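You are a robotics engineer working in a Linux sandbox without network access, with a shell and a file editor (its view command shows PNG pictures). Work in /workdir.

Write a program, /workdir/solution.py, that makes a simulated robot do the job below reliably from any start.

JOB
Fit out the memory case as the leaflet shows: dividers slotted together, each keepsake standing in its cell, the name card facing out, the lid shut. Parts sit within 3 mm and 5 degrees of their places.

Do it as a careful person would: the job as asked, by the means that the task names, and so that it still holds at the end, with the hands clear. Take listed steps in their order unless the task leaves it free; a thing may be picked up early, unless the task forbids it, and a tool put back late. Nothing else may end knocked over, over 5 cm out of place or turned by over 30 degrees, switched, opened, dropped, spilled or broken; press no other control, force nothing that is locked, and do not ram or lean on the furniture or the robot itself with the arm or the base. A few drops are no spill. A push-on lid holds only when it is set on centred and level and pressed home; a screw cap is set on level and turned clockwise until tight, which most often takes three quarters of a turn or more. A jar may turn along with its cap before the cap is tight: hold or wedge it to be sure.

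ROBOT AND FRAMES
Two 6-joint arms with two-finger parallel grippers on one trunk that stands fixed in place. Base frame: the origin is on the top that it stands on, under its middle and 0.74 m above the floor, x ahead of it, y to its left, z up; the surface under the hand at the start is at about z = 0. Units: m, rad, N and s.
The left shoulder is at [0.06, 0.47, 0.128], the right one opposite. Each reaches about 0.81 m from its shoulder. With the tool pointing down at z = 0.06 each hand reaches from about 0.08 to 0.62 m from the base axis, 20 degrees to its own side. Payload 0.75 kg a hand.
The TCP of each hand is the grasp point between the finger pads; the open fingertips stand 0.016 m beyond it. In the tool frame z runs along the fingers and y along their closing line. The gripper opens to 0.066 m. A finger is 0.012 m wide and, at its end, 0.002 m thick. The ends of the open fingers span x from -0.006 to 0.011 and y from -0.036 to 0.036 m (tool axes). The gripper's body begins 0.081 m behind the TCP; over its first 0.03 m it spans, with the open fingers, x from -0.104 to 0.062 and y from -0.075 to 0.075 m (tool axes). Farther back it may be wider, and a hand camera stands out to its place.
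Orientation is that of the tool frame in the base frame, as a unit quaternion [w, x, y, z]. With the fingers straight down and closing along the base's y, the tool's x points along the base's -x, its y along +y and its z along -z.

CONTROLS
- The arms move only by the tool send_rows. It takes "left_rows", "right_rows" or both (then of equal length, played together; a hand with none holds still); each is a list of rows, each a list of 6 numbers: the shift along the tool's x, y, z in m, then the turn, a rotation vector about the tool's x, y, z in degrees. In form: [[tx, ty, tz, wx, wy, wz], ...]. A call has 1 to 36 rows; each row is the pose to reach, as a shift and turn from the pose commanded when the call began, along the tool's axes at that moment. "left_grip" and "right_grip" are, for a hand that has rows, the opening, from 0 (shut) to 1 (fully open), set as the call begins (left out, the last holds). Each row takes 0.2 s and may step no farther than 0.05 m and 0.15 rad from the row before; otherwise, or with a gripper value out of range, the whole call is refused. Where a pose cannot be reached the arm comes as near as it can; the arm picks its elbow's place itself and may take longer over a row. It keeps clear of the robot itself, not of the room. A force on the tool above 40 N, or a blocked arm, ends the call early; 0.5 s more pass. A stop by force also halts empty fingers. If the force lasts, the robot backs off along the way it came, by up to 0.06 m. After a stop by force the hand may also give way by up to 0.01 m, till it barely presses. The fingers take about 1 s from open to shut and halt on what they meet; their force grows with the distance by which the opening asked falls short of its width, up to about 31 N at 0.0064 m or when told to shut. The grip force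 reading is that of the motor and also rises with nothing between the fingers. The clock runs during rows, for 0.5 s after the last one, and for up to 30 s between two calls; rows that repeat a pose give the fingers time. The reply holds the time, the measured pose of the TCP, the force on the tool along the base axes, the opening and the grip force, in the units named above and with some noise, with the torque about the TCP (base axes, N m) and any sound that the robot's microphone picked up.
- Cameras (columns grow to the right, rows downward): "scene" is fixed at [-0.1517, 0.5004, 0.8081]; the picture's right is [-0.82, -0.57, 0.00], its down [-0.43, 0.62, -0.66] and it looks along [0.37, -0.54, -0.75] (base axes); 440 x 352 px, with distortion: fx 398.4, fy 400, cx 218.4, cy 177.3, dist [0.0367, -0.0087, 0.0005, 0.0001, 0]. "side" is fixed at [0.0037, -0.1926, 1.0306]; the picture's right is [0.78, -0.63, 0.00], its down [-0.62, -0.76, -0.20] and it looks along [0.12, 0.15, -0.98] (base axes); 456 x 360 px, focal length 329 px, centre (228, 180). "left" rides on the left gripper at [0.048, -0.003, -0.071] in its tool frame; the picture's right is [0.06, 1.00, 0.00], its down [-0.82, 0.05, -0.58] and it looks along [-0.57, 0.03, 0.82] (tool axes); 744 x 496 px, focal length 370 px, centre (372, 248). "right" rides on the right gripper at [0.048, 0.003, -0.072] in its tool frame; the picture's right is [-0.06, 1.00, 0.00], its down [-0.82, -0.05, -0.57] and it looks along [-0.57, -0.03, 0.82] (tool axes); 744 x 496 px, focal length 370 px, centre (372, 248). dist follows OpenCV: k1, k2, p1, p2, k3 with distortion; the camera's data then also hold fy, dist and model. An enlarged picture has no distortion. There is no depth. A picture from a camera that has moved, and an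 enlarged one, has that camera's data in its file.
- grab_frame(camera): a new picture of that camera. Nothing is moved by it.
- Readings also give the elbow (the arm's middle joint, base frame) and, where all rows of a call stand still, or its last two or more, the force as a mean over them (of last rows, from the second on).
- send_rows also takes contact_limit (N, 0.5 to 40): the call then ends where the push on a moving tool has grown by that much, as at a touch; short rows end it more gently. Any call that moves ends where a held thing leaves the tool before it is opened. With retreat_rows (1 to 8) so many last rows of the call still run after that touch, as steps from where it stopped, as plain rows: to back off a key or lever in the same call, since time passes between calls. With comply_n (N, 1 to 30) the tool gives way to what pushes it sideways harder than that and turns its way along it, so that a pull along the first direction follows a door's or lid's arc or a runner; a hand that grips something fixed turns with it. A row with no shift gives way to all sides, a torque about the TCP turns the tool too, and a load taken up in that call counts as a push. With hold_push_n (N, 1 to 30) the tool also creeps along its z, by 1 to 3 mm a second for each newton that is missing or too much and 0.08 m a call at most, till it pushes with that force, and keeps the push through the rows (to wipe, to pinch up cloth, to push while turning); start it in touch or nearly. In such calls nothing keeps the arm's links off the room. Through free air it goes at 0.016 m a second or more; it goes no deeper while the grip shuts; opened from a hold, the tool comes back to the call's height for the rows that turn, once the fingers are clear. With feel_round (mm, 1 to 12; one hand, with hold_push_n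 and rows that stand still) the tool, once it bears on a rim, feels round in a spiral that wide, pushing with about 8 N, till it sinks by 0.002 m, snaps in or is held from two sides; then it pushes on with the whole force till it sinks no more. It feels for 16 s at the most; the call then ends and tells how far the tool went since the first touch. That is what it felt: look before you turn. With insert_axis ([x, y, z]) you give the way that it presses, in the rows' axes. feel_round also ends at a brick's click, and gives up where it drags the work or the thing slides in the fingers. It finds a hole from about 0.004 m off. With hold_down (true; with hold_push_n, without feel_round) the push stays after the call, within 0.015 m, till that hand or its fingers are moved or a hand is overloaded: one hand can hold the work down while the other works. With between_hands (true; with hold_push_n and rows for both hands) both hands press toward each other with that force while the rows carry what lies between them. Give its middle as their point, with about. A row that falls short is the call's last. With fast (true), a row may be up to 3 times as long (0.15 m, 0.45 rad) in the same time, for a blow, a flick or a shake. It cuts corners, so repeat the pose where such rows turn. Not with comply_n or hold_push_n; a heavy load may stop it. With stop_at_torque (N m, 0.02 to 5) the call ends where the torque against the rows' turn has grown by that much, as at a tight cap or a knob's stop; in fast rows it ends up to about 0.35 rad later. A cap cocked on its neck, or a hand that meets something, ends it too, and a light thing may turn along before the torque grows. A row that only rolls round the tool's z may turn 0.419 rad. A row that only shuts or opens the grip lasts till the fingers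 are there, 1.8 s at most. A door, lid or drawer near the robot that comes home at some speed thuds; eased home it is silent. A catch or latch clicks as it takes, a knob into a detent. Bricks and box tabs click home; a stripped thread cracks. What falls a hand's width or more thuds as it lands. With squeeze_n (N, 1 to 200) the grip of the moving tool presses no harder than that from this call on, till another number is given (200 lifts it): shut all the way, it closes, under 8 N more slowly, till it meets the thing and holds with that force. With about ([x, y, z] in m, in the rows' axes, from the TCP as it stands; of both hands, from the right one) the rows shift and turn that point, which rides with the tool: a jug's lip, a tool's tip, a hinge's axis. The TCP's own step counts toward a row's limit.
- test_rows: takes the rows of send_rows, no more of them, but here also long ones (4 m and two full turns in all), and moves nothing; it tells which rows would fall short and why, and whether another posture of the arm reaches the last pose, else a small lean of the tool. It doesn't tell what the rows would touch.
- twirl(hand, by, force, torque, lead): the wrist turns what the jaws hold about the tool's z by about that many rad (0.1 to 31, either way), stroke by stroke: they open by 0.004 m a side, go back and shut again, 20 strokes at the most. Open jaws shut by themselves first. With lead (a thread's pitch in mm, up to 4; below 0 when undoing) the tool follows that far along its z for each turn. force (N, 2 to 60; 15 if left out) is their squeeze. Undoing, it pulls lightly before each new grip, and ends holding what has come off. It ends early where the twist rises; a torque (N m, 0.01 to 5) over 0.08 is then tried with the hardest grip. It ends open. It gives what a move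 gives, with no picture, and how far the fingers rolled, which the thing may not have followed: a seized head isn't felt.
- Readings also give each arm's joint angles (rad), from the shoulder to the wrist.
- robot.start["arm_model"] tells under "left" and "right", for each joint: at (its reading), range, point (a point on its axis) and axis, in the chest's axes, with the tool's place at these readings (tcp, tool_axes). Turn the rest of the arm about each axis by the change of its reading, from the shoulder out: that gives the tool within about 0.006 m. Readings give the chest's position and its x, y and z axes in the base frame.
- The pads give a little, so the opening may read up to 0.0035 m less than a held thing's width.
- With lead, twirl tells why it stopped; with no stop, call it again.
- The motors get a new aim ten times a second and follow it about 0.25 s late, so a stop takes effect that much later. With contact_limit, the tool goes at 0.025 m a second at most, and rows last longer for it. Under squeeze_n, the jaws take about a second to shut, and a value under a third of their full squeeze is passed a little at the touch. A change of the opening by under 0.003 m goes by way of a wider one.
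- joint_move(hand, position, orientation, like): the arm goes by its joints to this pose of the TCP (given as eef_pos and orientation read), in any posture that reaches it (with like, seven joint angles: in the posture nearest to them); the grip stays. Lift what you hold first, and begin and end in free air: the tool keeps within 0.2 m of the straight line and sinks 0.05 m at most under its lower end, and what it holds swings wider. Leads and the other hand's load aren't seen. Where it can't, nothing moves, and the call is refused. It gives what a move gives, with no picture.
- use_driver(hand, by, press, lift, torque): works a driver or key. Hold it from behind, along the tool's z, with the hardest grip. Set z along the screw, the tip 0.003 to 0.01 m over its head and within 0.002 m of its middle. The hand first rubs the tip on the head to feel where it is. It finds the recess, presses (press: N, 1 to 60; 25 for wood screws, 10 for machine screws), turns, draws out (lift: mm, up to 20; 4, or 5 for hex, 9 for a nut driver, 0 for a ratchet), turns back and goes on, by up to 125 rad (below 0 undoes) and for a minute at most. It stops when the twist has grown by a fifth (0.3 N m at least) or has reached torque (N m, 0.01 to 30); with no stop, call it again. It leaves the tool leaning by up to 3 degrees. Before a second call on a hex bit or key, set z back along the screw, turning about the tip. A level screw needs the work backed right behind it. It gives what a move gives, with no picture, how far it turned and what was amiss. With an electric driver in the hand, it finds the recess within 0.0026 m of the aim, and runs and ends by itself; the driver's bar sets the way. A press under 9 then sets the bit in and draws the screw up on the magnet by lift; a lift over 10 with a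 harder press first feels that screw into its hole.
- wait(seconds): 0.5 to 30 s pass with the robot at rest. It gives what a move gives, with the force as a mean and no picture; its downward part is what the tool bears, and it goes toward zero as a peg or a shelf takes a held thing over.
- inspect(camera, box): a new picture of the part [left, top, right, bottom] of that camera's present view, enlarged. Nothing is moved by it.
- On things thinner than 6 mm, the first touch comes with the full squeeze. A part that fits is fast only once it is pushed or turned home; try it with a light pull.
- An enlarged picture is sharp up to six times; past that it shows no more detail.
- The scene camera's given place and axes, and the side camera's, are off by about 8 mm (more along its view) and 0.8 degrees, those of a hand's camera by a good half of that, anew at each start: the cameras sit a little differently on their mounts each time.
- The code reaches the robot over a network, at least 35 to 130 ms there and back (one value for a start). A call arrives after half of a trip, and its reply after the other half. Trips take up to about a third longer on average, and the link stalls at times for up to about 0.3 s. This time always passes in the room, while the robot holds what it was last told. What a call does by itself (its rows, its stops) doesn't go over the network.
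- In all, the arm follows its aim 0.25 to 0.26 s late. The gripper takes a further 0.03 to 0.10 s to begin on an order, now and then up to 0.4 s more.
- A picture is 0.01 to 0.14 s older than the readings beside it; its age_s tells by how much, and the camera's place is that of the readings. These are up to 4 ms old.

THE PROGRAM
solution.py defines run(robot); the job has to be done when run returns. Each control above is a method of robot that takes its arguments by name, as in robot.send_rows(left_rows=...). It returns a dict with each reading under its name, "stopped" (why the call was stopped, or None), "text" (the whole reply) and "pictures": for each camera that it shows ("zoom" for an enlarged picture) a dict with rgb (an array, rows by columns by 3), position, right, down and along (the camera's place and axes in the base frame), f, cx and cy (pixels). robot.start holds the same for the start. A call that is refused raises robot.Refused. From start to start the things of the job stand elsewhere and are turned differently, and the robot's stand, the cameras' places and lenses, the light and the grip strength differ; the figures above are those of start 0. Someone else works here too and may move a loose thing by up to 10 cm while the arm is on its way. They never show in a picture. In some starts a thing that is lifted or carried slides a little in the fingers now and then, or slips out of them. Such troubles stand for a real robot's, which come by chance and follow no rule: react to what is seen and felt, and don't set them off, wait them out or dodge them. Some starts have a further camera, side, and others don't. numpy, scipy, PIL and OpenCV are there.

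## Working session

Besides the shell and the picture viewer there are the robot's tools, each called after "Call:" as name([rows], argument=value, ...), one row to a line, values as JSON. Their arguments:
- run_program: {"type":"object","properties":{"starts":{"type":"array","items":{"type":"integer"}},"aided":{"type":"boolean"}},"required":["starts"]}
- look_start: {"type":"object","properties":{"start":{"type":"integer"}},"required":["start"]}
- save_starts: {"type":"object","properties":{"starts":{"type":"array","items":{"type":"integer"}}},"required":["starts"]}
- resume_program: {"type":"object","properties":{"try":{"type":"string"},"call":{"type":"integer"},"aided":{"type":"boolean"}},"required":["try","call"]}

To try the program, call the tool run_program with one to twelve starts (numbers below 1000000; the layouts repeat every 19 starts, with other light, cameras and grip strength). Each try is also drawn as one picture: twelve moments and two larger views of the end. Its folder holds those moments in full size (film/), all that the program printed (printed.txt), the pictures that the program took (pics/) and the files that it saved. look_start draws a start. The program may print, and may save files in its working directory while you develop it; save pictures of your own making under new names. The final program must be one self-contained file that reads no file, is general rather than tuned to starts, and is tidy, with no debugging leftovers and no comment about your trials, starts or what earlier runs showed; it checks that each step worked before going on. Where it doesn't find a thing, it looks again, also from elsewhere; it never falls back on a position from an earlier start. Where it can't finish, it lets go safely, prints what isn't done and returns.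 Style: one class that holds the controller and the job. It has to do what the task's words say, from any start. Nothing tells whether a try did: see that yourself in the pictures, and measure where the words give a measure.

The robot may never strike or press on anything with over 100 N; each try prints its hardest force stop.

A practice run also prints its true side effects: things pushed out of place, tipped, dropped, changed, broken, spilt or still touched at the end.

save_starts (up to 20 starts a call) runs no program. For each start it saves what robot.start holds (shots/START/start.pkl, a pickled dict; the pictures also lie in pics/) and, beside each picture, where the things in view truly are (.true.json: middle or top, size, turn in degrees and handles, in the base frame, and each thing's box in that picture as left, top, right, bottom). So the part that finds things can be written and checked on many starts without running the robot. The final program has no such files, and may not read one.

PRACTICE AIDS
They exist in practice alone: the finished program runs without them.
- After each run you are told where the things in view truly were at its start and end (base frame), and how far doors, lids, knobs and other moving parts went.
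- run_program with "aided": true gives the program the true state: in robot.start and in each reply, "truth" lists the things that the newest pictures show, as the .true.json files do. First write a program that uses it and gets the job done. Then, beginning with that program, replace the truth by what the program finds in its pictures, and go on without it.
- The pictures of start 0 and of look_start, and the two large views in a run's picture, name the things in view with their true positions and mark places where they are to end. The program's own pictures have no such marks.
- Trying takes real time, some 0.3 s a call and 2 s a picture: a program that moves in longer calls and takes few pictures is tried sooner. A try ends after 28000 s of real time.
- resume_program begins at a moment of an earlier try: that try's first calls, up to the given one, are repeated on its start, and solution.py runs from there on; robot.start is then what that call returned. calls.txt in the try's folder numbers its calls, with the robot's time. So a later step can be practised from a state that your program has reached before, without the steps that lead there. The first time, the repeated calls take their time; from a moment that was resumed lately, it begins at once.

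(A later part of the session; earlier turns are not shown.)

```bash
cd /workdir; ls src tmp runs; wc -l src/*.py
```

```text
runs:
002_start0
003_start0
005_start0
005_start1
006_start0
006_start2
007_start0
008_start0
008_start1
009_start0
009_start1
010_start0
010_start3

src:
10_head.py
20_models.py
30_arms.py
40_vision.py
50_parts.py
90_tail.py

tmp:
Ts0.pkl
Xn.pkl
a.png
an1.py
an2.py
an3.py
an4.py
b.png
ba.pkl
ba.py
base.py
c.png
cams.py
dbg.py
dev.py
e1.py
e2.py
e3.py
explore1.py
fing.pkl
fing.py
fing2.py
job.py
kin1.py
list.py
mont.py
o00.png
o01.png
o02.png
o03.png
o04.png
o05.png
o06.png
o07.png
o08.png
o09.png
o10.png
o11.png
o12.png
o13.png
o14.png
o15.png
o16.png
o17.png
o18.png
o19.png
o20.png
o21.png
o22.png
o23.png
o24.png
o25.png
o26.png
o27.png
o28.png
p0.png
p1.png
p13.png
p17.png
p18.png
p19.png
p2.png
p3.png
p4.png
p5.png
scenes.png
sides.png
t1.py
t2.py
t3.py
vis0.py
   91 src/10_head.py
   99 src/20_models.py
  285 src/30_arms.py
  325 src/40_vision.py
  127 src/50_parts.py
    3 src/90_tail.py
  930 total
```

```bash
cd /workdir; cat src/10_head.py src/20_models.py
```

```text
"""Fit out the memory case: dividers, keepsakes, name card and lid, in the leaflet's order.

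Every picture is matched against a model of the board and its parts. That gives the true
pose of each hand (the motors' readings are off by millimetres) and of each part. While one
hand sets a tight part in, the other watches it. Poses are 4 x 4 matrices in the base frame;
a small change of a pose is a 6-vector: a shift of its origin and a turn about that origin.
"""
from types import SimpleNamespace as NS

import cv2
import numpy as np
from scipy.linalg import block_diag
from scipy.ndimage import gaussian_filter1d
from scipy.spatial.transform import Rotation

MM = 0.001
DEG = np.pi / 180
HANDS = ("left", "right")
OTHER = {"left": "right", "right": "left"}


class Trouble(Exception):
    """A step did not work out."""


# ---------------------------------------------------------------- poses

def pose(p=(0, 0, 0), R=np.eye(3)):
    T = np.eye(4)
    T[:3, :3], T[:3, 3] = R, p
    return T


def inv(T):
    return pose(-T[:3, :3].T @ T[:3, 3], T[:3, :3].T)


def apply(T, P):
    return np.asarray(P) @ T[:3, :3].T + T[:3, 3]


def rot(w):
    return cv2.Rodrigues(np.array(w, float))[0]


def turn(w):
    return pose(R=rot(w))


def at(x, y, z, yaw=0):
    """A level pose, from millimetres and degrees."""
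    return pose(np.array([x, y, z]) * MM, rot([0, 0, yaw * DEG]))


def nudge(T, d, about=None):
    c = T[:3, 3] if about is None else about
    R = rot(d[3:])
    return pose(c + R @ (T[:3, 3] - c) + d[:3], R @ T[:3, :3])


def raised(T, dz):
    return pose((0, 0, dz)) @ T


def delta(A, B):
    """The change that takes pose B to pose A."""
    return np.r_[A[:3, 3] - B[:3, 3], Rotation.from_matrix(A[:3, :3] @ B[:3, :3].T).as_rotvec()]


def lever(r):
    """Carries a change of pose over to the point that lies r from its origin."""
    A = np.eye(6)
    A[:3, 3:] = np.cross(r, np.eye(3))
    return A


def spread(shift, angle):
    """A covariance of a pose, from millimetres and degrees."""
    return np.diag(np.r_[np.ones(3) * shift * MM, np.ones(3) * angle * DEG] ** 2)


def heading(T):
    return np.arctan2(T[1, 0], T[0, 0])


def tool(p, yaw, pitch=0, roll=0):
    """Fingers down, the camera looking towards yaw; pitch swings the fingers that way (degrees)."""
    R = Rotation.from_euler("ZYX", [yaw, -pitch, roll], degrees=True).as_matrix()
    return pose(p, R @ np.diag([-1.0, 1, -1]))


# ---------------------------------------------------------------- models, in millimetres

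TABLE, MAT, WALNUT, LINING = (190, 186, 182), (72, 112, 72), (105, 74, 58), (190, 182, 160)
BEECH, PLY, TEAL, PAPER, BRASS = (165, 135, 100), (195, 165, 120), (88, 155, 158), (185, 165, 130), (190, 140, 45)
MAT_X, MAT_Y, MAT_Z = (-114.8, 184.3), (-374.5, 384.6), 6.0
FLOOR_Z, RIM_Z = 11.3, 49.8
SIGNS = (-1, 1)


def shape(boxes, lines=()):
    """Boxes (colour, x, y, z ranges) and pale ruled lines, with points along all their edges."""
    lo = np.array([[min(r) for r in b[1:]] for b in boxes]) * MM
    hi = np.array([[max(r) for r in b[1:]] for b in boxes]) * MM
    edges = [(np.array(a) * MM, np.array(b) * MM, np.zeros((2, 3))) for a, b in lines]
    for corners in np.stack([lo, hi], 1)[(hi - lo).max(1) < 1]:
        for k, i, j in ((0, 1, 2), (1, 2, 0), (2, 0, 1)):
            for u, v in ((0, 0), (0, 1), (1, 0), (1, 1)):
                a = corners[0].copy()
                a[i], a[j] = corners[u, i], corners[v, j]
                b = a.copy()
                b[k] = corners[1, k]
                edges.append((a, b, np.eye(3)[[i, j]] * [[2 * u - 1], [2 * v - 1]]))
    count = [max(int(np.linalg.norm(b - a) / MM), 3) for a, b, _ in edges]
    edge = np.repeat(np.arange(len(edges)), count)
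    step = np.array([(b - a) / n for (a, b, _), n in zip(edges, count)])[edge]
    points = np.array([e[0] for e in edges])[edge] + step * np.concatenate([np.arange(n) + 0.5 for n in count])[:, None]
    return NS(lo=lo, hi=hi, colour=np.array([b[0] for b in boxes], float), points=points, step=step,
              edge=edge, faces=np.array([e[2] for e in edges])[edge], ruled=edge < len(lines))


def board_shape():
    """The mat with its stops and stands. The origin is on the table, under the case's middle."""
    boxes = [(TABLE, (-2000, 2000), (-2000, 2000), (-10, 0)), (MAT, MAT_X, MAT_Y, (0, MAT_Z))]
    for s in SIGNS:
        for t in SIGNS:
            boxes += [(BEECH, (t * 85, t * 90), (s * 87, s * 120), (6, 13.7)),
                      (BEECH, (t * 57, t * 90), (s * 115, s * 120), (6, 13.7))]
        boxes += [(BEECH, (x + s * 2.6, x + s * 7.5), (y - 10, y + 10), (6, 17.7))
                  for x in (-80, -33) for y in (190.1, 330.1, -175, -285)]
        boxes += [(BEECH, (20 + s * 1.6, 20 + s * 6.5), (-205, -185), (6, 17.7))]
    lines = [((x, -368, 6), (x, 378, 6)) for x in -107.16 + 25.4 * np.arange(12)]
    lines += [((-108, y, 6), (178, y, 6)) for y in -364.35 + 25.4 * np.arange(30)]
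    return shape(boxes, lines)


def case_shape():
    boxes = [(LINING, (-76.1, 76.1), (-106.1, 106.1), (6, FLOOR_Z)),
             (BRASS, (-89.3, -83.9), (-26.5, 26.5), (10.3, 11.2)), (BRASS, (-89.3, -87.5), (-26.5, 26.5), (10.3, 14.8))]
    for s in SIGNS:
        boxes += [(WALNUT, (s * 76.1, s * 83.9), (-114, 114), (6, RIM_Z)),
                  (WALNUT, (-83.9, 83.9), (s * 106.1, s * 114), (6, RIM_Z)),
                  (BRASS, (-89.3, -83.9), (s * 26.5, s * 29.1), (10.3, 31.9)),
                  (BRASS, (-89.3, -87.5), (s * 21.4, s * 26.5), (10.3, 31.9))]
        boxes += [(WALNUT, (x + t * 2.7, x + t * 6.4), (s * 101.2, s * 106.1), (FLOOR_Z, 36.6))
                  for x in (-26, 26) for t in SIGNS]
    return shape(boxes)


def divider_shape(colour, half, slot, side):
    """A strip along y, about its middle, with two slots in its upper (side 1) or lower half."""
    spans = (-half, -slot - 2.4), (-slot + 2.4, slot - 2.4), (slot + 2.4, half)
    return shape([(colour, (-2, 2), (-half, half), (-15 * side, 0))]
                 + [(colour, (-2, 2), y, (-15, 15)) for y in spans])


def lid_shape():
    """The lid's frame. The origin is in the middle of its underside."""
    return shape([(WALNUT, (s * 68, s * 84), (-114, 114), (5, 13.2)) for s in SIGNS]
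                 + [(WALNUT, (-84, 84), (s * 98, s * 114), (5, 13.2)) for s in SIGNS])


# Flat parts: their shape, where they wait on the board and where they belong in the case.
LONG, SHORT = divider_shape(PLY, 105.3, 36, 1), divider_shape(TEAL, 75.3, 26, -1)
CARD = shape([(PAPER, (-1, 1), (-25, 25), (-16, 16))])
PARTS = {
    "far long divider": (LONG, at(-33, 260.1, 21), at(26, 0, FLOOR_Z + 15)),
    "near long divider": (LONG, at(-80, 260.1, 21), at(-26, 0, FLOOR_Z + 15)),
    "left short divider": (SHORT, at(-33, -230, 21), at(0, 36, FLOOR_Z + 15, 90)),
    "right short divider": (SHORT, at(-80, -230, 21), at(0, -36, FLOOR_Z + 15, 90)),
    "name card": (CARD, at(20, -195, 22), at(-85.7, 0, FLOOR_Z + 16)),
}

# A finger's outline as its camera sees it (tool frame, y outwards from the pad), and the camera's mount.
FINGER = np.array([[-18.63, 4.62, -33.88], [-0.81, -0.39, 14.96], [6.36, -0.33, 15.06],
                   [8.72, 1.09, 16.11], [14.78, 14.1, -13.88]]) * MM
MOUNT = {"left": pose((0.04745, -0.00266, -0.07186), rot([-0.48989, -0.46196, 1.45888])),
         "right": pose((0.04744, 0.00277, -0.07101), rot([-0.46912, -0.49831, 1.57474]))}
FULL_OPEN = 0.066
# Balls (x, y, z, radius) along a finger's corners and round the rest of the gripper, in the tool frame.
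FINGER_HULL = np.vstack([np.linspace(tip, root, 9) for tip, root in (
    ([0, 1, 14, 1], [-26, 8, -52, 1]), ([0, 1, 14, 1], [-26, 29, -52, 1]), ([4, 1, 14, 1], [0, 29, -52, 1]),
    ([8, 1, 14, 1], [26, 8, -52, 1]), ([8, 1, 14, 1], [26, 29, -52, 1]))]) * MM
GRIPPER_HULL = np.array([[0, y, -88, 28] for y in (-56, -20, 20, 56)]
                        + [[-86, 0, -118, 34], [-50, 0, -122, 20], [55, 0, -82, 14], [0, 0, -140, 40]]) * MM
# The leaflet's stand leans back from just behind the board.
LEAFLET = at(207, 8, 0) @ turn([0, 30 * DEG, 0])
LEAFLET_BOX = np.array([[[0, -208, 0]], [[150, 208, 320]]]) * MM
```

```bash
cd /workdir; cat src/30_arms.py
```

```text
class MemoryCaseJob:
    """The controller and the job."""

    def __init__(self, robot):
        self.robot = robot
        self.now = robot.start
        self.random = np.random.default_rng(0)
        self.arms = {hand: self.make_arm(hand) for hand in HANDS}
        self.bodies = {}

    # ------------------------------------------------------------ kinematics

    def make_arm(self, hand):
        start, joints = self.robot.start, [0, 1, 3, 4, 5, 6]
        model, chest = start["arm_model"][hand], np.array(start["chest position"])
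        axis = np.array(model["axis"])[joints]
        tcp = pose(model["tcp"] + chest, Rotation.from_matrix(np.transpose(model["tool_axes"])).as_matrix())
        return NS(zero=np.array(model["at"])[joints], range=np.array(model["range"])[joints], joints=joints,
                  point=np.array(model["point"])[joints] + chest, axis=axis / np.linalg.norm(axis, axis=1)[:, None],
                  tcp=tcp, aim=tcp, grip=1.0, fixes=[], gain=None, held=None, mount=MOUNT[hand],
                  sag=np.array([0, -7, 2, 0, 0, 0]) * 1e-3, stick=np.array([5, 11, 6, 1.5, 1.5, 3.5]) * 1e-3,
                  given_mount=inv(tcp) @ self.make_view(hand, start["pictures"][hand]).given)

    def forward(self, hand, q):
        """The tool's pose at joint angles q, and its Jacobian."""
        arm, R, p = self.arms[hand], np.eye(3), np.zeros(3)
        axes, points = np.zeros((6, 3)), np.zeros((6, 3))
        for i in range(6):
            axes[i], points[i] = R @ arm.axis[i], R @ arm.point[i] + p
            R = R @ rot(arm.axis[i] * (q[i] - arm.zero[i]))
            p = points[i] - R @ arm.point[i]
        T = pose(p, R) @ arm.tcp
        return T, np.vstack([np.cross(axes, T[:3, 3] - points).T, axes.T])

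    def inverse(self, hand, T, q=None):
        """Joint angles that give the pose T, or None."""
        arm = self.arms[hand]
        if q is None:
            a, b = (P[:2, 3] - arm.point[0, :2] for P in (T, arm.tcp))
            swing = np.angle(complex(*a) / complex(*b))
            q = [arm.zero[0] + arm.axis[0, 2] * swing, 0.3, 1.3, 0, 1.55, 0]
        q = np.array(q, float)
        for _ in range(25):
            reached, J = self.forward(hand, q)
            error = delta(T, reached)
            if np.abs(error).max() < 1e-5:
                q[5] = np.angle(np.exp(1j * q[5]))
                return q
            step = np.linalg.solve(J.T @ J + 1e-5 * np.eye(6), J.T @ error)
            q += step * min(1, 0.6 / np.abs(step[:5]).max())
        return None

    def posture(self, hand, goal):
        """Joint angles for a true pose, if they leave room for corrections; else None."""
        arm = self.arms[hand]
        q = self.inverse(hand, goal)
        if q is not None:
            q = self.inverse(hand, nudge(goal, -self.misreading(hand, q)[0]), q)
        margin = np.array([0.1, 0.04, 0.22, 1.5, 0.06, 0.1])
        if q is None or (q < arm.range[:, 0] + margin).any() or (q > arm.range[:, 1] - margin).any() or q[4] < 0.2:
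            return None
        return q

    def reading(self, hand):
        """The tool's pose and the joint angles as the motors read them."""
        w, x, y, z = self.now[hand + "_orientation"]
        T = pose(self.now[hand + "_eef_pos"], Rotation.from_quat([x, y, z, w]).as_matrix())
        q = np.array(self.now[hand + "_joint angles"])[self.arms[hand].joints]
        reached, J = self.forward(hand, q)
        A = J / np.repeat([0.1 * MM, 0.0006], 3)[:, None]
        b = delta(T, reached) / np.repeat([0.1 * MM, 0.0006], 3)
        q = q + np.linalg.solve(A.T @ A + np.eye(6) / 0.0006 ** 2, A.T @ b)
        return self.forward(hand, q)[0], q

    # ------------------------------------------------------------ true pose against read pose

    @staticmethod
    def kinship(A, B):
        """Prior covariance of the reading's error between two lists of postures."""
        apart = (((np.array([a.q for a in A])[:, None] - [b.q for b in B]) * [0.6, 1, 1, 1, 1, 0.15]) ** 2).sum(2)
        joint = (np.array([15, 30, 30, 20, 30, 20]) ** 2
                 + np.array([3, 12, 12, 6, 10, 3]) ** 2 * np.exp(-apart / 2 / 1.0 ** 2)[..., None]
                 + np.array([0.7, 1, 1, 1.5, 1.5, 1.5]) ** 2 * np.exp(-np.sqrt(apart) / 0.15)[..., None]) * 1e-6
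        K = np.einsum("aik,abk,bjk->aibj", [a.J for a in A], joint, [b.J for b in B], optimize=True)
        K += np.einsum("aik,kl,bjl->aibj", [a.base for a in A], spread(15, 1.2), [b.base for b in B], optimize=True)
        return K.reshape(6 * len(A), 6 * len(B))

    def station(self, hand, q):
        T, J = self.forward(hand, q)
        return NS(q=q, J=J, base=lever(T[:3, 3] - self.arms[hand].point[0]))

    def misreading(self, hand, q, doubt=False):
        """The change from the read to the true pose at q (a Gaussian process over the camera's fixes)."""
        arm, here = self.arms[hand], [self.station(hand, q)]
        if not arm.fixes:
            return np.zeros(6), self.kinship(here, here)
        K = self.kinship(here, arm.fixes)
        return K @ arm.weights, self.kinship(here, here) - K @ arm.gain @ K.T + spread(0.1, 0.03) if doubt else None

    def learn(self, hand, q, error, covariance):
        arm, fix = self.arms[hand], self.station(hand, q)
        fix.error, fix.covariance = error, covariance + spread(0.1, 0.03)
        arm.fixes = [f for f in arm.fixes if np.abs(f.q - q).max() > 0.01][-90:] + [fix]
        arm.gain = np.linalg.inv(self.kinship(arm.fixes, arm.fixes) + block_diag(*[f.covariance for f in arm.fixes]))
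        arm.weights = arm.gain @ np.concatenate([f.error for f in arm.fixes])

    def where(self, hand):
        """The tool's true pose."""
        T, q = self.reading(hand)
        return nudge(T, self.misreading(hand, q)[0])

    def to_read(self, hand, goal):
        """What the motors read when the tool truly is at goal."""
        T, q = goal, None
        for _ in range(2):
            q = self.inverse(hand, T, q)
            if q is None:
                raise Trouble(f"the {hand} hand cannot reach there")
            T = nudge(goal, -self.misreading(hand, q)[0])
        return T

    # ------------------------------------------------------------ motion

    def play(self, hand, aims, **options):
        """Runs commanded poses, one a row. False if the arm stopped short."""
        arm = self.arms[hand]
        for first in range(0, len(aims), 36):
            steps = [delta(inv(arm.aim) @ T, np.eye(4)) for T in aims[first:first + 36]]
            rows = [np.r_[d[:3], d[3:] / DEG].tolist() for d in steps]
            self.now = self.robot.send_rows(**{hand + "_rows": rows}, **options)
            short = bool(self.now["stopped"]) or "out of reach" in self.now["text"]
            arm.aim = self.forward(hand, self.reading(hand)[1] + arm.sag)[0] if short else aims[first:first + 36][-1]
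            if arm.held:
                self.bodies[arm.held].T = self.where(hand) @ self.bodies[arm.held].grasp
            if short:
                return False
        return True

    def route(self, hand, goals, speed):
        """Joint angles along straight lines through true poses, easing in and out; speed is in m a row."""
        a, qa = self.reading(hand)
        path = [qa]
        for goal in goals:
            b = self.to_read(hand, goal)
            qb = self.inverse(hand, b)
            count = int(max(np.linalg.norm(b[:3, 3] - a[:3, 3]) / speed, np.abs(qb - qa)[[0, 5]].max() / 0.16,
                            np.linalg.norm(delta(b, a)[3:]) / 0.1)) + 1
            share = np.arange(1, count + 1) / count
            for s in share - 0.25 * np.sin(2 * np.pi * share) / (2 * np.pi):
                between = pose(a[:3, 3] + s * (b[:3, 3] - a[:3, 3]), self.forward(hand, qa + s * (qb - qa))[0][:3, :3])
                q = self.inverse(hand, between, path[-1])
                path.append(qa + s * (qb - qa) if q is None else q)
            a, qa = b, qb

    def follow(self, hand, path, free=True, **options):
        """Leads the joints along a path, aiming ahead of each by its friction; in free air, learns that friction."""
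        arm, aims = self.arms[hand], []
        way = np.clip(np.diff(path, axis=0) / 0.0015, -1, 1)
        lead = path[1:] + arm.sag + way * arm.stick
        for q in lead:
            last = aims[-1] if aims else arm.aim
            d = delta(self.forward(hand, q)[0], last)
            count = int(max(np.linalg.norm(d[:3]) / 0.049, np.linalg.norm(d[3:]) / 0.148)) + 1
            aims += [nudge(last, d * (i + 1) / count) for i in range(count)]
        done = self.play(hand, aims, **options)
        if done and free:
            miss = np.clip(path[-1] - self.reading(hand)[1], -0.012, 0.012)
            arm.sag = arm.sag + (0.45 if len(path) > 3 else 0.25) * miss
            arm.stick = np.clip(arm.stick + 0.12 * way[-1] * miss, 0.0005, 0.02)
        return done

    def move(self, hand, *goals, speed=0.034, **options):
        return self.follow(hand, self.route(hand, goals, speed), **options)

    def settle(self, hand, goal, within=0.7 * MM, tries=5):
        """Corrects in small steps until the tool is at goal."""
        for _ in range(tries):
            error = delta(goal, self.where(hand)) * [1, 1, 0.6, 0.04, 0.04, 0.04]
            if np.linalg.norm(error) < within:
                break
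            self.move(hand, goal)

    def set_grip(self, hand, width, **options):
        arm = self.arms[hand]
        arm.grip = float(np.clip(width / FULL_OPEN, 0, 1))
        self.play(hand, [arm.aim], **{hand + "_grip": arm.grip}, **options)
        return self.now[hand + "_opening"]

    # ------------------------------------------------------------ keeping clear

    def hull(self, hand, T, q, width):
        """Balls (x, y, z, radius) that stand for the fingers, the gripper and the forearm."""
        arm = self.arms[hand]
        fingers = np.vstack([(FINGER_HULL + [0, width / 2, 0, 0]) * [1, s, 1, 1] for s in SIGNS])
        balls = np.vstack([fingers, GRIPPER_HULL])
        elbow = arm.point[2]
        for i in (1, 0):
            elbow = rot(arm.axis[i] * (q[i] - arm.zero[i])) @ (elbow - arm.point[i]) + arm.point[i]
        forearm = np.linspace(apply(T, [0, 0, -0.2]), elbow, 7)
        return np.vstack([np.c_[apply(T, balls[:, :3]), balls[:, 3]], np.c_[forearm, np.full(7, 0.045)]])

    def room(self, balls, ignore=()):
        """The least distance from the balls to the things on the table, the leaflet and the robot's feet."""
        P, radius = balls[:, :3], balls[:, 3]

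        def to_boxes(T, lo, hi):
            out = np.abs(apply(inv(T), P)[:, None] - (lo + hi) / 2) - (hi - lo) / 2
            return (np.linalg.norm(np.maximum(out, 0), axis=2) + np.minimum(out.max(2), 0)).min(1)

        def to_drum(centre, r, top):
            return np.maximum(np.linalg.norm(P[:, :2] - centre, axis=1) - r, P[:, 2] - top)
        gaps = [to_boxes(body.T, body.shape.lo, body.shape.hi) for name, body in self.bodies.items() if name not in ignore]
        gaps.append(to_boxes(self.bodies["board"].T @ LEAFLET, *LEAFLET_BOX) - 8 * MM)
        gaps += [to_drum([0, 0], 0.053, 0.09), to_drum(np.outer(P[:, 2] - 0.07, [-0.3, 0]), 0.035, 1)]
        for arm in self.arms.values():
            gaps += [to_drum(arm.point[0, :2], 0.115, 0.025), to_drum(arm.point[0, :2], 0.078, 0.16)]
        return (np.min(gaps, 0) - radius).min()

    def apart(self, balls, others):
        return (np.linalg.norm(balls[:, None, :3] - others[:, :3], axis=2) - balls[:, 3:] - others[:, 3]).min()

    def present_hull(self, hand):
        return self.hull(hand, self.where(hand), self.reading(hand)[1], self.now[hand + "_opening"])

    def travel(self, hand, goal, height=0.10, speed=0.034):
        """Goes up to a safe height, across by the clearest of a few ways, and down to goal."""
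        arm, here = self.arms[hand], self.where(hand)
        other, width = self.present_hull(OTHER[hand]), self.now[hand + "_opening"]
        first, last = ([raised(T, height - T[2, 3])] * int(T[2, 3] < height - 0.004) for T in (here, goal))
        if np.linalg.norm(goal[:2, 3] - here[:2, 3]) < 0.012 and np.linalg.norm(delta(goal, here)[3:]) < 0.2:
            first = last = []
        a, b = ([here] + first)[-1], (last + [goal])[0]
        half = self.forward(hand, (self.reading(hand)[1] + self.inverse(hand, self.to_read(hand, b))) / 2)[0]
        middle = (a[:3, 3] + b[:3, 3]) / 2
        front = np.r_[self.bodies["board"].T[0, 3], middle[1:]]
        best = None
        for via in (None, half[:3, 3], front, front + [0, 0, 0.06], front + [0.07, 0, 0.03], middle + [0, 0, 0.1]):
            try:
                path = self.route(hand, first + ([] if via is None else [pose(via, half[:3, :3])]) + last + [goal], speed)
            except Trouble:
                continue
            gap = 0.02 if ((path > arm.range[:, 0]) & (path < arm.range[:, 1])).all() else -1
            for q in path[1:-1]:
                T = nudge(self.forward(hand, q)[0], self.misreading(hand, q)[0])
                if min(np.linalg.norm(T[:2, 3] - end[:2, 3]) for end in (here, goal)) > 0.012:
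                    balls = self.hull(hand, T, q, width)
                    gap = min(gap, self.room(balls, [arm.held]), self.apart(balls, other) - 0.01)
            if best is None or gap > best[0] + 0.002:
                best = gap, path
            if gap > 0.008:
                break
        if best is None or best[0] < -0.008 or not self.follow(hand, best[1]):
            raise Trouble(f"the {hand} hand has no clear way")

    def park(self, hand):
        """Puts the hand aside, in front of its own shoulder."""
        goal = tool(self.arms[hand].point[0] * [1, 0.96, 0] + [0.25, 0, 0.2], 0)
        if np.linalg.norm(self.where(hand)[:3, 3] - goal[:3, 3]) > 0.03:
            self.travel(hand, goal)

    def viewpoint(self, hand, target, bearing, distance, height, rise=8):
        """The tool pose from which the camera sees target that many degrees beyond its picture's middle."""
        T = tool((0, 0, 0), bearing, np.arctan2(distance, height) / DEG - 35 - rise)
        camera = target + [-distance * np.cos(bearing * DEG), -distance * np.sin(bearing * DEG), height]
        return pose(camera - apply(T, self.arms[hand].mount[:3, 3]), T[:3, :3])

    def bearing(self, hand, point):
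        """The direction from the hand's shoulder to a point, in degrees."""
        return np.angle(complex(*(point[:2] - self.arms[hand].point[0, :2])), deg=True)

    def vantage(self, hand, target, avoid, swing=0):
        """A pose from which this hand can watch target while the other hand fills the hulls in avoid."""
        natural = self.bearing(hand, target) * 0.85 + swing
        options = [(abs(off) / 400 + distance + abs(height - 0.17) / 3, natural + off, distance, height)
                   for off in range(-40, 41, 10) for distance in np.arange(0.18, 0.4, 0.02) for height in (0.13, 0.17, 0.21)]
        for _, bearing, distance, height in sorted(options):
            T = self.viewpoint(hand, target, bearing, distance, height)
            q = self.posture(hand, T)
            if q is not None:
                balls = self.hull(hand, T, q, FULL_OPEN)
                if self.room(balls) > 0.015 and self.apart(balls, np.vstack(avoid)) > 0.035:
                    return T
        raise Trouble(f"the {hand} hand finds no place to watch from")
```

```bash
cd /workdir; cat src/40_vision.py
```

```text
    # ------------------------------------------------------------ pictures

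    @staticmethod
    def make_view(camera, picture):
        rgb, f, cx, cy = picture["rgb"], picture["f"], picture["cx"], picture["cy"]
        if "dist" in picture:
            given = np.array([[f, 0, cx - 0.5], [0, picture["fy"], cy - 0.5], [0, 0, 1]])
            plain = np.array([[f, 0, cx - 0.5], [0, f, cy - 0.5], [0, 0, 1]])
            rgb = cv2.undistort(rgb, given, np.array(picture["dist"]), None, plain)
        axes = Rotation.from_matrix(np.transpose([picture["right"], picture["down"], picture["along"]]))
        T = pose(picture["position"], axes.as_matrix())
        return NS(camera=camera, rgb=rgb.astype(np.float32), f=f, centre=np.array([cx - 0.5, cy - 0.5]),
                  size=np.array(rgb.shape[1::-1]), given=T, T=T, hidden=np.zeros(rgb.shape[:2], np.uint8))

    @staticmethod
    def project(view, P, T=None):
        """Pixels and depths of points."""
        C = apply(inv(view.T if T is None else T), P)
        return view.centre + view.f * C[..., :2] / np.maximum(C[..., 2:], 1e-3), C[..., 2]

    @staticmethod
    def rays(view, uv):
        return np.concatenate([(uv - view.centre) / view.f, np.ones(uv.shape[:-1] + (1,))], -1) @ view.T[:3, :3].T

    @staticmethod
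    def read_at(image, uv, outside=0):
        """The picture's values at pixels uv, whose shape is (n, m, 2)."""
        return cv2.remap(image, uv.astype(np.float32), None, cv2.INTER_LINEAR, borderValue=(outside,) * 3)

    def calibrate(self, hand, view):
        """Finds how the camera sits on the hand, from the edges of the open fingers."""
        P, along, side = [], [], []
        for s in SIGNS:
            corner = (FINGER + [0, FULL_OPEN / 2, 0]) * [1, s, 1]
            for a, b, count in ((0, 1, 30), (1, 2, 8), (3, 4, 25)):
                P.append(corner[a] + np.linspace(0.12, 0.88, count)[:, None] * (corner[b] - corner[a]))
                along += [corner[b] - corner[a]] * count
                side += [s] * count
        P, along, side = np.vstack(P), np.array(along), np.array(side)
        grey, d, prior = cv2.GaussianBlur(view.rgb.mean(2), (0, 0), 0.7), np.zeros(6), np.linalg.inv(spread(3.5, 0.4))
        for reach in (45, 35, 25, 10, 4, 3):
            uv = self.project(view, P, nudge(MOUNT[hand], d))[0]
            tangent = self.project(view, P + along * MM, nudge(MOUNT[hand], d))[0] - uv
            normal = tangent[:, ::-1] * [1, -1] * (side / np.linalg.norm(tangent, axis=1))[:, None]
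            offsets = np.arange(-reach - 4, reach + 5.0)
            line = self.read_at(grey, uv[:, None] + offsets[:, None] * normal[:, None])
            slope = gaussian_filter1d(line, 1, order=1)
            step = (slope / (gaussian_filter1d(line, 1.5) + 8) * (np.roll(line, 4, 1) < 80))[:, 4:-4]
            best, row = step.argmax(1), np.arange(len(P))
            edge = uv + (offsets + self.peak_shift(slope))[row, best + 4][:, None] * normal
            seen = (step[row, best] > 0.1) & (uv > 5).all(1) & (uv < view.size - 5).all(1)

            def misfit(change):
                return ((self.project(view, P, nudge(MOUNT[hand], change))[0] - edge) * normal).sum(1)[seen]
            for _ in range(6):
                r = misfit(d)
                J = np.stack([(misfit(d + e * 1e-5) - r) / 1e-5 for e in np.eye(6)], 1)
                scale = max(2 * np.median(np.abs(r)), 0.5)
                weighted = J.T * 0.3 / (scale ** 2 + r ** 2)
                d = d - np.linalg.solve(weighted @ J + prior, weighted @ r + prior @ d)
        self.arms[hand].mount = nudge(MOUNT[hand], d)
        return (np.abs(misfit(d)) < 0.6).sum() > 0.75 * len(P)

    @staticmethod
    def peak_shift(curve):
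        """For each sample of each row, how far off the top of the parabola through its neighbours is."""
        before, after = np.roll(curve, 1, 1), np.roll(curve, -1, 1)
        return np.clip(0.5 * (before - after) / np.minimum(before - 2 * curve + after, -1e-6), -0.5, 0.5)

    def snap(self, camera, points=None):
        """A picture with its expected pose; enlarged round the given points, if any."""
        arm = self.arms[camera]
        if points is None:
            picture = self.robot.grab_frame(camera=camera)["pictures"][camera]
        else:
            whole = self.make_view(camera, self.robot.start["pictures"][camera])
            uv = self.project(whole, points, self.where(camera) @ arm.mount)[0]
            half = whole.size / 2 * np.clip(((np.ptp(uv, axis=0) + 30) / whole.size).max(), 0.3, 0.95)
            middle = np.clip((uv.min(0) + uv.max(0)) / 2, half, whole.size - half)
            box = np.r_[middle - half, middle + half].round().astype(int).tolist()
            picture = self.robot.inspect(camera=camera, box=box)["pictures"]["zoom"]
        return self.hand_view(camera, picture)

    def hand_view(self, hand, picture):
        arm, view = self.arms[hand], self.make_view(hand, picture)
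        view.read = view.given @ inv(arm.given_mount)
        view.q = self.inverse(hand, view.read, self.reading(hand)[1])
        error, view.doubt = self.misreading(hand, view.q, doubt=True)
        view.pivot = nudge(view.read, error)[:3, 3]
        view.T = nudge(view.read, error) @ arm.mount
        outline = np.vstack([FINGER[0] + 0.5 * (FINGER[0] - FINGER[1]), FINGER,
                             [[0.0172, 0.02, -0.026], [0.018, 0.07, -0.03], [-0.01, 0.07, -0.05]]])
        for s in SIGNS:
            uv = self.project(view, (outline + [0, self.now[hand + "_opening"] / 2, 0]) * [1, s, 1], arm.mount)[0]
            cv2.fillPoly(view.hidden, [uv.round().astype(np.int32)], 1)
        view.hidden = cv2.dilate(view.hidden | self.robot_pixels(view), np.ones((9, 9), np.uint8))
        return view

    @staticmethod
    def robot_pixels(view):
        """Large dark grey patches: the arms."""
        smooth = cv2.GaussianBlur(view.rgb, (0, 0), 1.2)
        top = smooth.max(2)
        dark = ((top < 75) & (top - smooth.min(2) < 7 + 0.12 * top)).astype(np.uint8)
        _, label, stats, _ = cv2.connectedComponentsWithStats(cv2.morphologyEx(dark, cv2.MORPH_OPEN, np.ones((7, 7))))
        return ((stats[:, 4] > 8000)[label] & (label > 0)).astype(np.uint8)

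    # ------------------------------------------------------------ matching the model's edges

    def cast(self, origin, rays):
        """For each ray: the distance to the first body, that body's number, and its colour there."""
        depth, owner, colour = np.full(len(rays), np.inf), np.full(len(rays), -1), np.zeros((len(rays), 3))
        for number, body in enumerate(self.bodies.values()):
            o, D, s = apply(inv(body.T), origin), rays @ body.T[:3, :3], body.shape
            slowness = 1 / np.where(np.abs(D) < 1e-9, 1e-9, D)
            a, b = (s.lo.min(0) - o) * slowness, (s.hi.max(0) - o) * slowness
            near = np.flatnonzero(np.minimum(a, b).max(1) < np.maximum(a, b).min(1))
            a, b = (slowness[near].T[:, :, None] * (side - o).T[:, None, :] for side in (s.lo, s.hi))
            enter = np.minimum(a, b)
            first = enter.max(0)
            first[(first > np.maximum(a, b).min(0)) | (first < 0)] = np.inf
            box, row = first.argmin(1), np.arange(len(near))
            won = first[row, box] < depth[near]
            upward = np.abs(body.T[2, :3])[enter[:, row, box].argmax(0)]
            depth[near[won]], owner[near[won]] = first[row, box][won], number
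            colour[near[won]] = (s.colour[box] * (0.5 + 0.5 * upward)[:, None])[won]
        return depth, owner, colour

    def edge_samples(self, view, names, spacing, ruled=True):
        """Points on the bodies' edges that the view should show clearly, with the colours on both sides."""
        parts = []
        for number, (name, body) in enumerate(self.bodies.items()):
            if name not in names:
                continue
            s, P = body.shape, apply(body.T, body.shape.points)
            uv, depth = self.project(view, P)
            facing = np.einsum("nij,nj->ni", s.faces, apply(inv(body.T), view.T[:3, 3]) - s.points).max(1) >= 0
            k = np.flatnonzero(facing & (depth > 0.02) & (uv > 4).all(1) & (uv < view.size - 5).all(1) & (ruled | ~s.ruled))
            tangent = self.project(view, P[k] + s.step[k] @ body.T[:3, :3].T)[0] - uv[k]
            length = np.linalg.norm(tangent, axis=1) + 1e-9
            pick = np.diff(np.floor(np.cumsum(length / spacing / (1 + s.ruled[k]))), prepend=0) > 0
            k = k[pick]
            parts.append(dict(P=P[k], uv=uv[k], depth=depth[k], tangent=(tangent / length[:, None])[pick], ruled=s.ruled[k],
                              edge=s.edge[k] + 10000 * number, body=np.full(len(k), name, object)))
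        S = {key: np.concatenate([part[key] for part in parts]) for key in parts[0]}
        S["normal"] = S["tangent"][:, ::-1] * [-1, 1]

        def beside(offset):
            return self.cast(view.T[:3, 3], self.rays(view, S["uv"] + offset * S["normal"]))

        def keep(mask):
            S.update({key: value[mask] for key, value in S.items()})
        keep(view.hidden[tuple(S["uv"].round().astype(int).T[::-1])] == 0)
        (near_a, _, S["a"]), (near_b, _, S["b"]) = beside(-0.05), beside(0.05)
        ahead = np.minimum(near_a, near_b) - S["depth"]
        keep((ahead > -0.4 * MM) & (ahead < 2 * MM) & ((np.abs(S["a"] - S["b"]).max(1) < 12) == S["ruled"]))
        keep(np.all([np.abs(beside(offset)[2] - S[side]).max(1) < 12
                     for side, offset in (("a", -1.3), ("a", -2.8), ("b", 1.3), ("b", 2.8))], 0))
        return NS(**S)

    def edge_evidence(self, view, S, reach):
        """Across each sample: how well each pixel looks like the expected edge, and its exact offset."""
        offsets = np.arange(-reach - 4, reach + 5.0)
        uv = S.uv[:, None] + offsets[:, None] * S.normal[:, None]
        line = sum(self.read_at(view.rgb, uv + t * S.tangent[:, None]) for t in (-2, 0, 2)) / 3
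        level = gaussian_filter1d(line.mean(2), 1.5) + 8
        mix = np.array([[1 / 6, 1 / 6, 1 / 6], [1.2, -1.2, 0], [0.5, 0.5, -1]])
        contrast = np.log((S.b + 8) / (S.a + 8)) @ mix.T
        size, mean = np.linalg.norm(contrast, axis=1)[:, None] + 1e-9, (S.a + S.b) / 2 + 8
        signal = np.einsum("nsc,nc->ns", line, contrast / size @ mix / mean * mean.mean(1)[:, None])
        ruled = S.ruled[:, None]
        curve = np.where(ruled, -gaussian_filter1d(line.mean(2), 1.2, order=2), gaussian_filter1d(signal, 1, order=1))
        strength = curve / level * np.where(ruled, 45, 3.2 / size)
        peak = (curve > np.roll(curve, 1, 1)) & (curve >= np.roll(curve, -1, 1)) & ~(ruled & (strength > 4))
        score = np.clip((strength - 0.12) / 0.4, 0, 1) * peak * (self.read_at(view.hidden, uv, 1) == 0)
        return score[:, 4:-4], (offsets + self.peak_shift(curve))[:, 4:-4]

    def edge_jacobian(self, view, S, names):
        """Pixels across each edge for each change of the camera ("camera") and of the named bodies."""
        slant = -((S.uv - view.centre) * S.normal).sum(1) / view.f
        pull = np.c_[S.normal, slant] * (view.f / S.depth)[:, None] @ view.T[:3, :3].T
        blocks = []
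        for name in names:
            pivot, moves = (view.pivot, -np.ones(len(pull))) if name == "camera" else (self.bodies[name].T[:3, 3], S.body == name)
            blocks.append(np.c_[pull, np.cross(S.P - pivot, pull)] * moves[:, None])
        return np.hstack(blocks)

    def shift(self, view, name, d):
        if name == "camera":
            view.T, view.pivot = nudge(view.T, d, view.pivot), view.pivot + d[:3]
        else:
            self.bodies[name].T = nudge(self.bodies[name].T, d)

    def search(self, view, name, names, doubt):
        """Moves the camera or one body, within its doubt, to where most edges of the named bodies match."""
        total = np.zeros(6)
        for _ in range(3):
            S = self.edge_samples(view, names, 12, ruled=False)
            if len(S.P) < 8:
                break
            J = self.edge_jacobian(view, S, [name])
            reach = int(min(3 * np.sqrt(np.percentile(((J @ doubt) * J).sum(1), 80)), 80))
            if reach < 4:
                break
            score, offsets = self.edge_evidence(view, S, reach + 2)[0], np.arange(-reach - 2, reach + 3)
            mean, root, precision = np.zeros(6), np.linalg.cholesky(doubt), np.linalg.inv(doubt)
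            for width in np.geomspace(max(reach / 6, 2), max(reach / 25, 1.2), 7):
                field = np.stack([(score * np.exp(-0.5 * ((offsets - o) / width) ** 2)).max(1) for o in offsets], 1)
                field[:, [0, -1]] = 0
                X = mean + self.random.standard_normal((1500, 6)) @ root.T
                index = np.clip((X @ J.T).round().astype(int) + reach + 2, 0, len(offsets) - 1)
                value = field[np.arange(len(J)), index].sum(1) - 0.5 * ((X @ precision) * X).sum(1)
                elite = X[np.argsort(-value)[:60]]
                mean, root = elite.mean(0), np.linalg.cholesky(1.5 * np.cov(elite.T) + 1e-5 * doubt)
            self.shift(view, name, mean)
            total, doubt = total + mean, doubt * 0.06
        return total

    def match(self, view, doubts, names):
        """Fits the poses named in doubts to the edges of the named bodies.

        Returns for each fitted pose its change and covariance, and for each body the share and
        number of its edge samples that were found.
        """
        steady = [name for name in names if name not in doubts or name == "case"]
        total = np.concatenate([self.search(view, name, steady if name == "camera" else [name], doubt)
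                                for name, doubt in doubts.items()])
        prior = np.linalg.inv(block_diag(*doubts.values()))
        posterior, support = np.linalg.inv(prior), {name: (0, 0) for name in names}
        for width in (2.5, 1.5, 1.0):
            S = self.edge_samples(view, names, 6)
            if len(S.P) < 8:
                break
            J, d, row = self.edge_jacobian(view, S, doubts), np.zeros(len(total)), np.arange(len(S.P))
            score, offset = self.edge_evidence(view, S, 7)
            _, group, count = np.unique(S.edge, return_inverse=True, return_counts=True)
            variance = 0.3 ** 2 + count[group] * (0.15 ** 2 + (0.1 * MM * view.f / S.depth) ** 2)
            for _ in range(6):
                fits = score / (1 + ((offset - (J @ d)[:, None]) / width) ** 2) ** 2
                best = fits.argmax(1)
                weighted = J.T * fits[row, best] / variance
                posterior = np.linalg.inv(weighted @ J + prior)
                d = posterior @ (weighted @ offset[row, best] - prior @ total)
            for i, name in enumerate(doubts):
                self.shift(view, name, d[6 * i:6 * i + 6])
            total += d
            S.found = (score[row, best] > 0.15) & (np.abs(offset[row, best] - J @ d) < 1.3)
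            for name in names:
                own = (S.body == name) & ~S.ruled
                support[name] = (S.found[own].sum() / max(own.sum(), 1), S.found[own].sum())
            view.samples = S
        return {name: (total[6 * i:6 * i + 6], posterior[6 * i:6 * i + 6, 6 * i:6 * i + 6])
                for i, name in enumerate(doubts)}, support

    def locate(self, view, loose=None):
        """Finds the true pose of a view and, with it, of the case and the loose bodies {name: doubt}.

        What it shows about the arm is learnt. Returns the support of each body, or None if the
        picture did not match.
        """
        case, loose = self.bodies["case"], loose or {}
        names = [name for name, body in self.bodies.items() if body.sure or name in loose]
        before = {name: body.T for name, body in self.bodies.items()}, view.T, view.pivot
        for slack in (1, 4, 16):
            doubt = view.doubt * 2 * slack + spread(0.4, 0.1) * slack ** 2
            fitted, support = self.match(view, {"camera": doubt, "case": case.doubt, **loose}, names)
            shares, counts = np.array([support[name] for name in names if name not in loose]).T
            if counts.sum() > 30 and counts.sum() > 0.55 * (counts / np.maximum(shares, 0.01)).sum():
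                break
            view.T, view.pivot = before[1:]
            for name, T in before[0].items():
                self.bodies[name].T = T
        else:
            return None
        case.doubt = fitted["case"][1] + self.case_play() * 0.01
        for name in loose:
            self.bodies[name].doubt = fitted[name][1]
        if view.camera in HANDS:
            change, posterior = fitted["camera"]
            covariance = np.linalg.inv(np.linalg.inv(posterior) - 0.98 * np.linalg.inv(doubt))
            error = delta(view.T @ inv(self.arms[view.camera].mount), view.read)
            self.learn(view.camera, view.q, error + covariance @ np.linalg.solve(doubt, 0.98 * change), covariance)
        return support

    @staticmethod
    def case_play():
        """The case lies flat, with a little play between its stops."""
        return np.diag([0.8 * MM, 0.8 * MM, 0.02 * MM, 1e-4, 1e-4, 0.4 * DEG]) ** 2

    def look(self, hand, loose=None, points=None):
        view = self.snap(hand, points)
        view.support = self.locate(view, loose)
        return view

    def add_body(self, name, form, T, sure=True, doubt=None):
        self.bodies[name] = NS(shape=form, T=T, sure=sure, doubt=doubt, grasp=None)

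    # ------------------------------------------------------------ finding the board

    def top_down(self, view, xs, ys, z):
        """The view laid onto the level plane at z: colours and validity, indexed [x, y]."""
        uv, depth = self.project(view, np.stack(np.broadcast_arrays(xs[:, None], ys, z), -1))
        return self.read_at(view.rgb, uv), (self.read_at(view.hidden, uv, 1) == 0) & (depth > 0.02)

    def find_board(self, views):
        """The rough pose of the board: where its outline best covers the green in the views."""
        cell = 5 * MM
        xs, ys = np.arange(-0.4, 1.0, cell), np.arange(-0.9, 0.9, cell)
        votes = np.zeros((len(xs), len(ys)), np.float32)
        for view in views:
            colour, valid = self.top_down(view, xs, ys, MAT_Z * MM)
            r, g, b = np.log(colour + 5).transpose(2, 0, 1)
            votes += valid * np.where((g - r > 0.15) & (g - b > 0.12), 1, -0.6 * (colour.max(2) > 110))
        u, v = np.meshgrid(*[np.arange(-90, 91) * cell / MM] * 2, indexing="ij")
        best = None
        for yaw in range(-180, 180, 2):
            x, y = u * np.cos(yaw * DEG) + v * np.sin(yaw * DEG), v * np.cos(yaw * DEG) - u * np.sin(yaw * DEG)
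            out = np.max([MAT_X[0] - x, x - MAT_X[1], MAT_Y[0] - y, y - MAT_Y[1]], 0)
            outline = np.where((out > 0) | ((np.abs(x) < 90) & (np.abs(y) < 120)), -1.0 * (out < 40), 1)
            score = cv2.filter2D(votes, -1, outline.astype(np.float32), borderType=cv2.BORDER_CONSTANT)
            i, j = np.unravel_index(score.argmax(), score.shape)
            if best is None or score[i, j] > best[0]:
                best = score[i, j], at(xs[i] / MM, ys[j] / MM, 0, yaw)
        return best[1]
```

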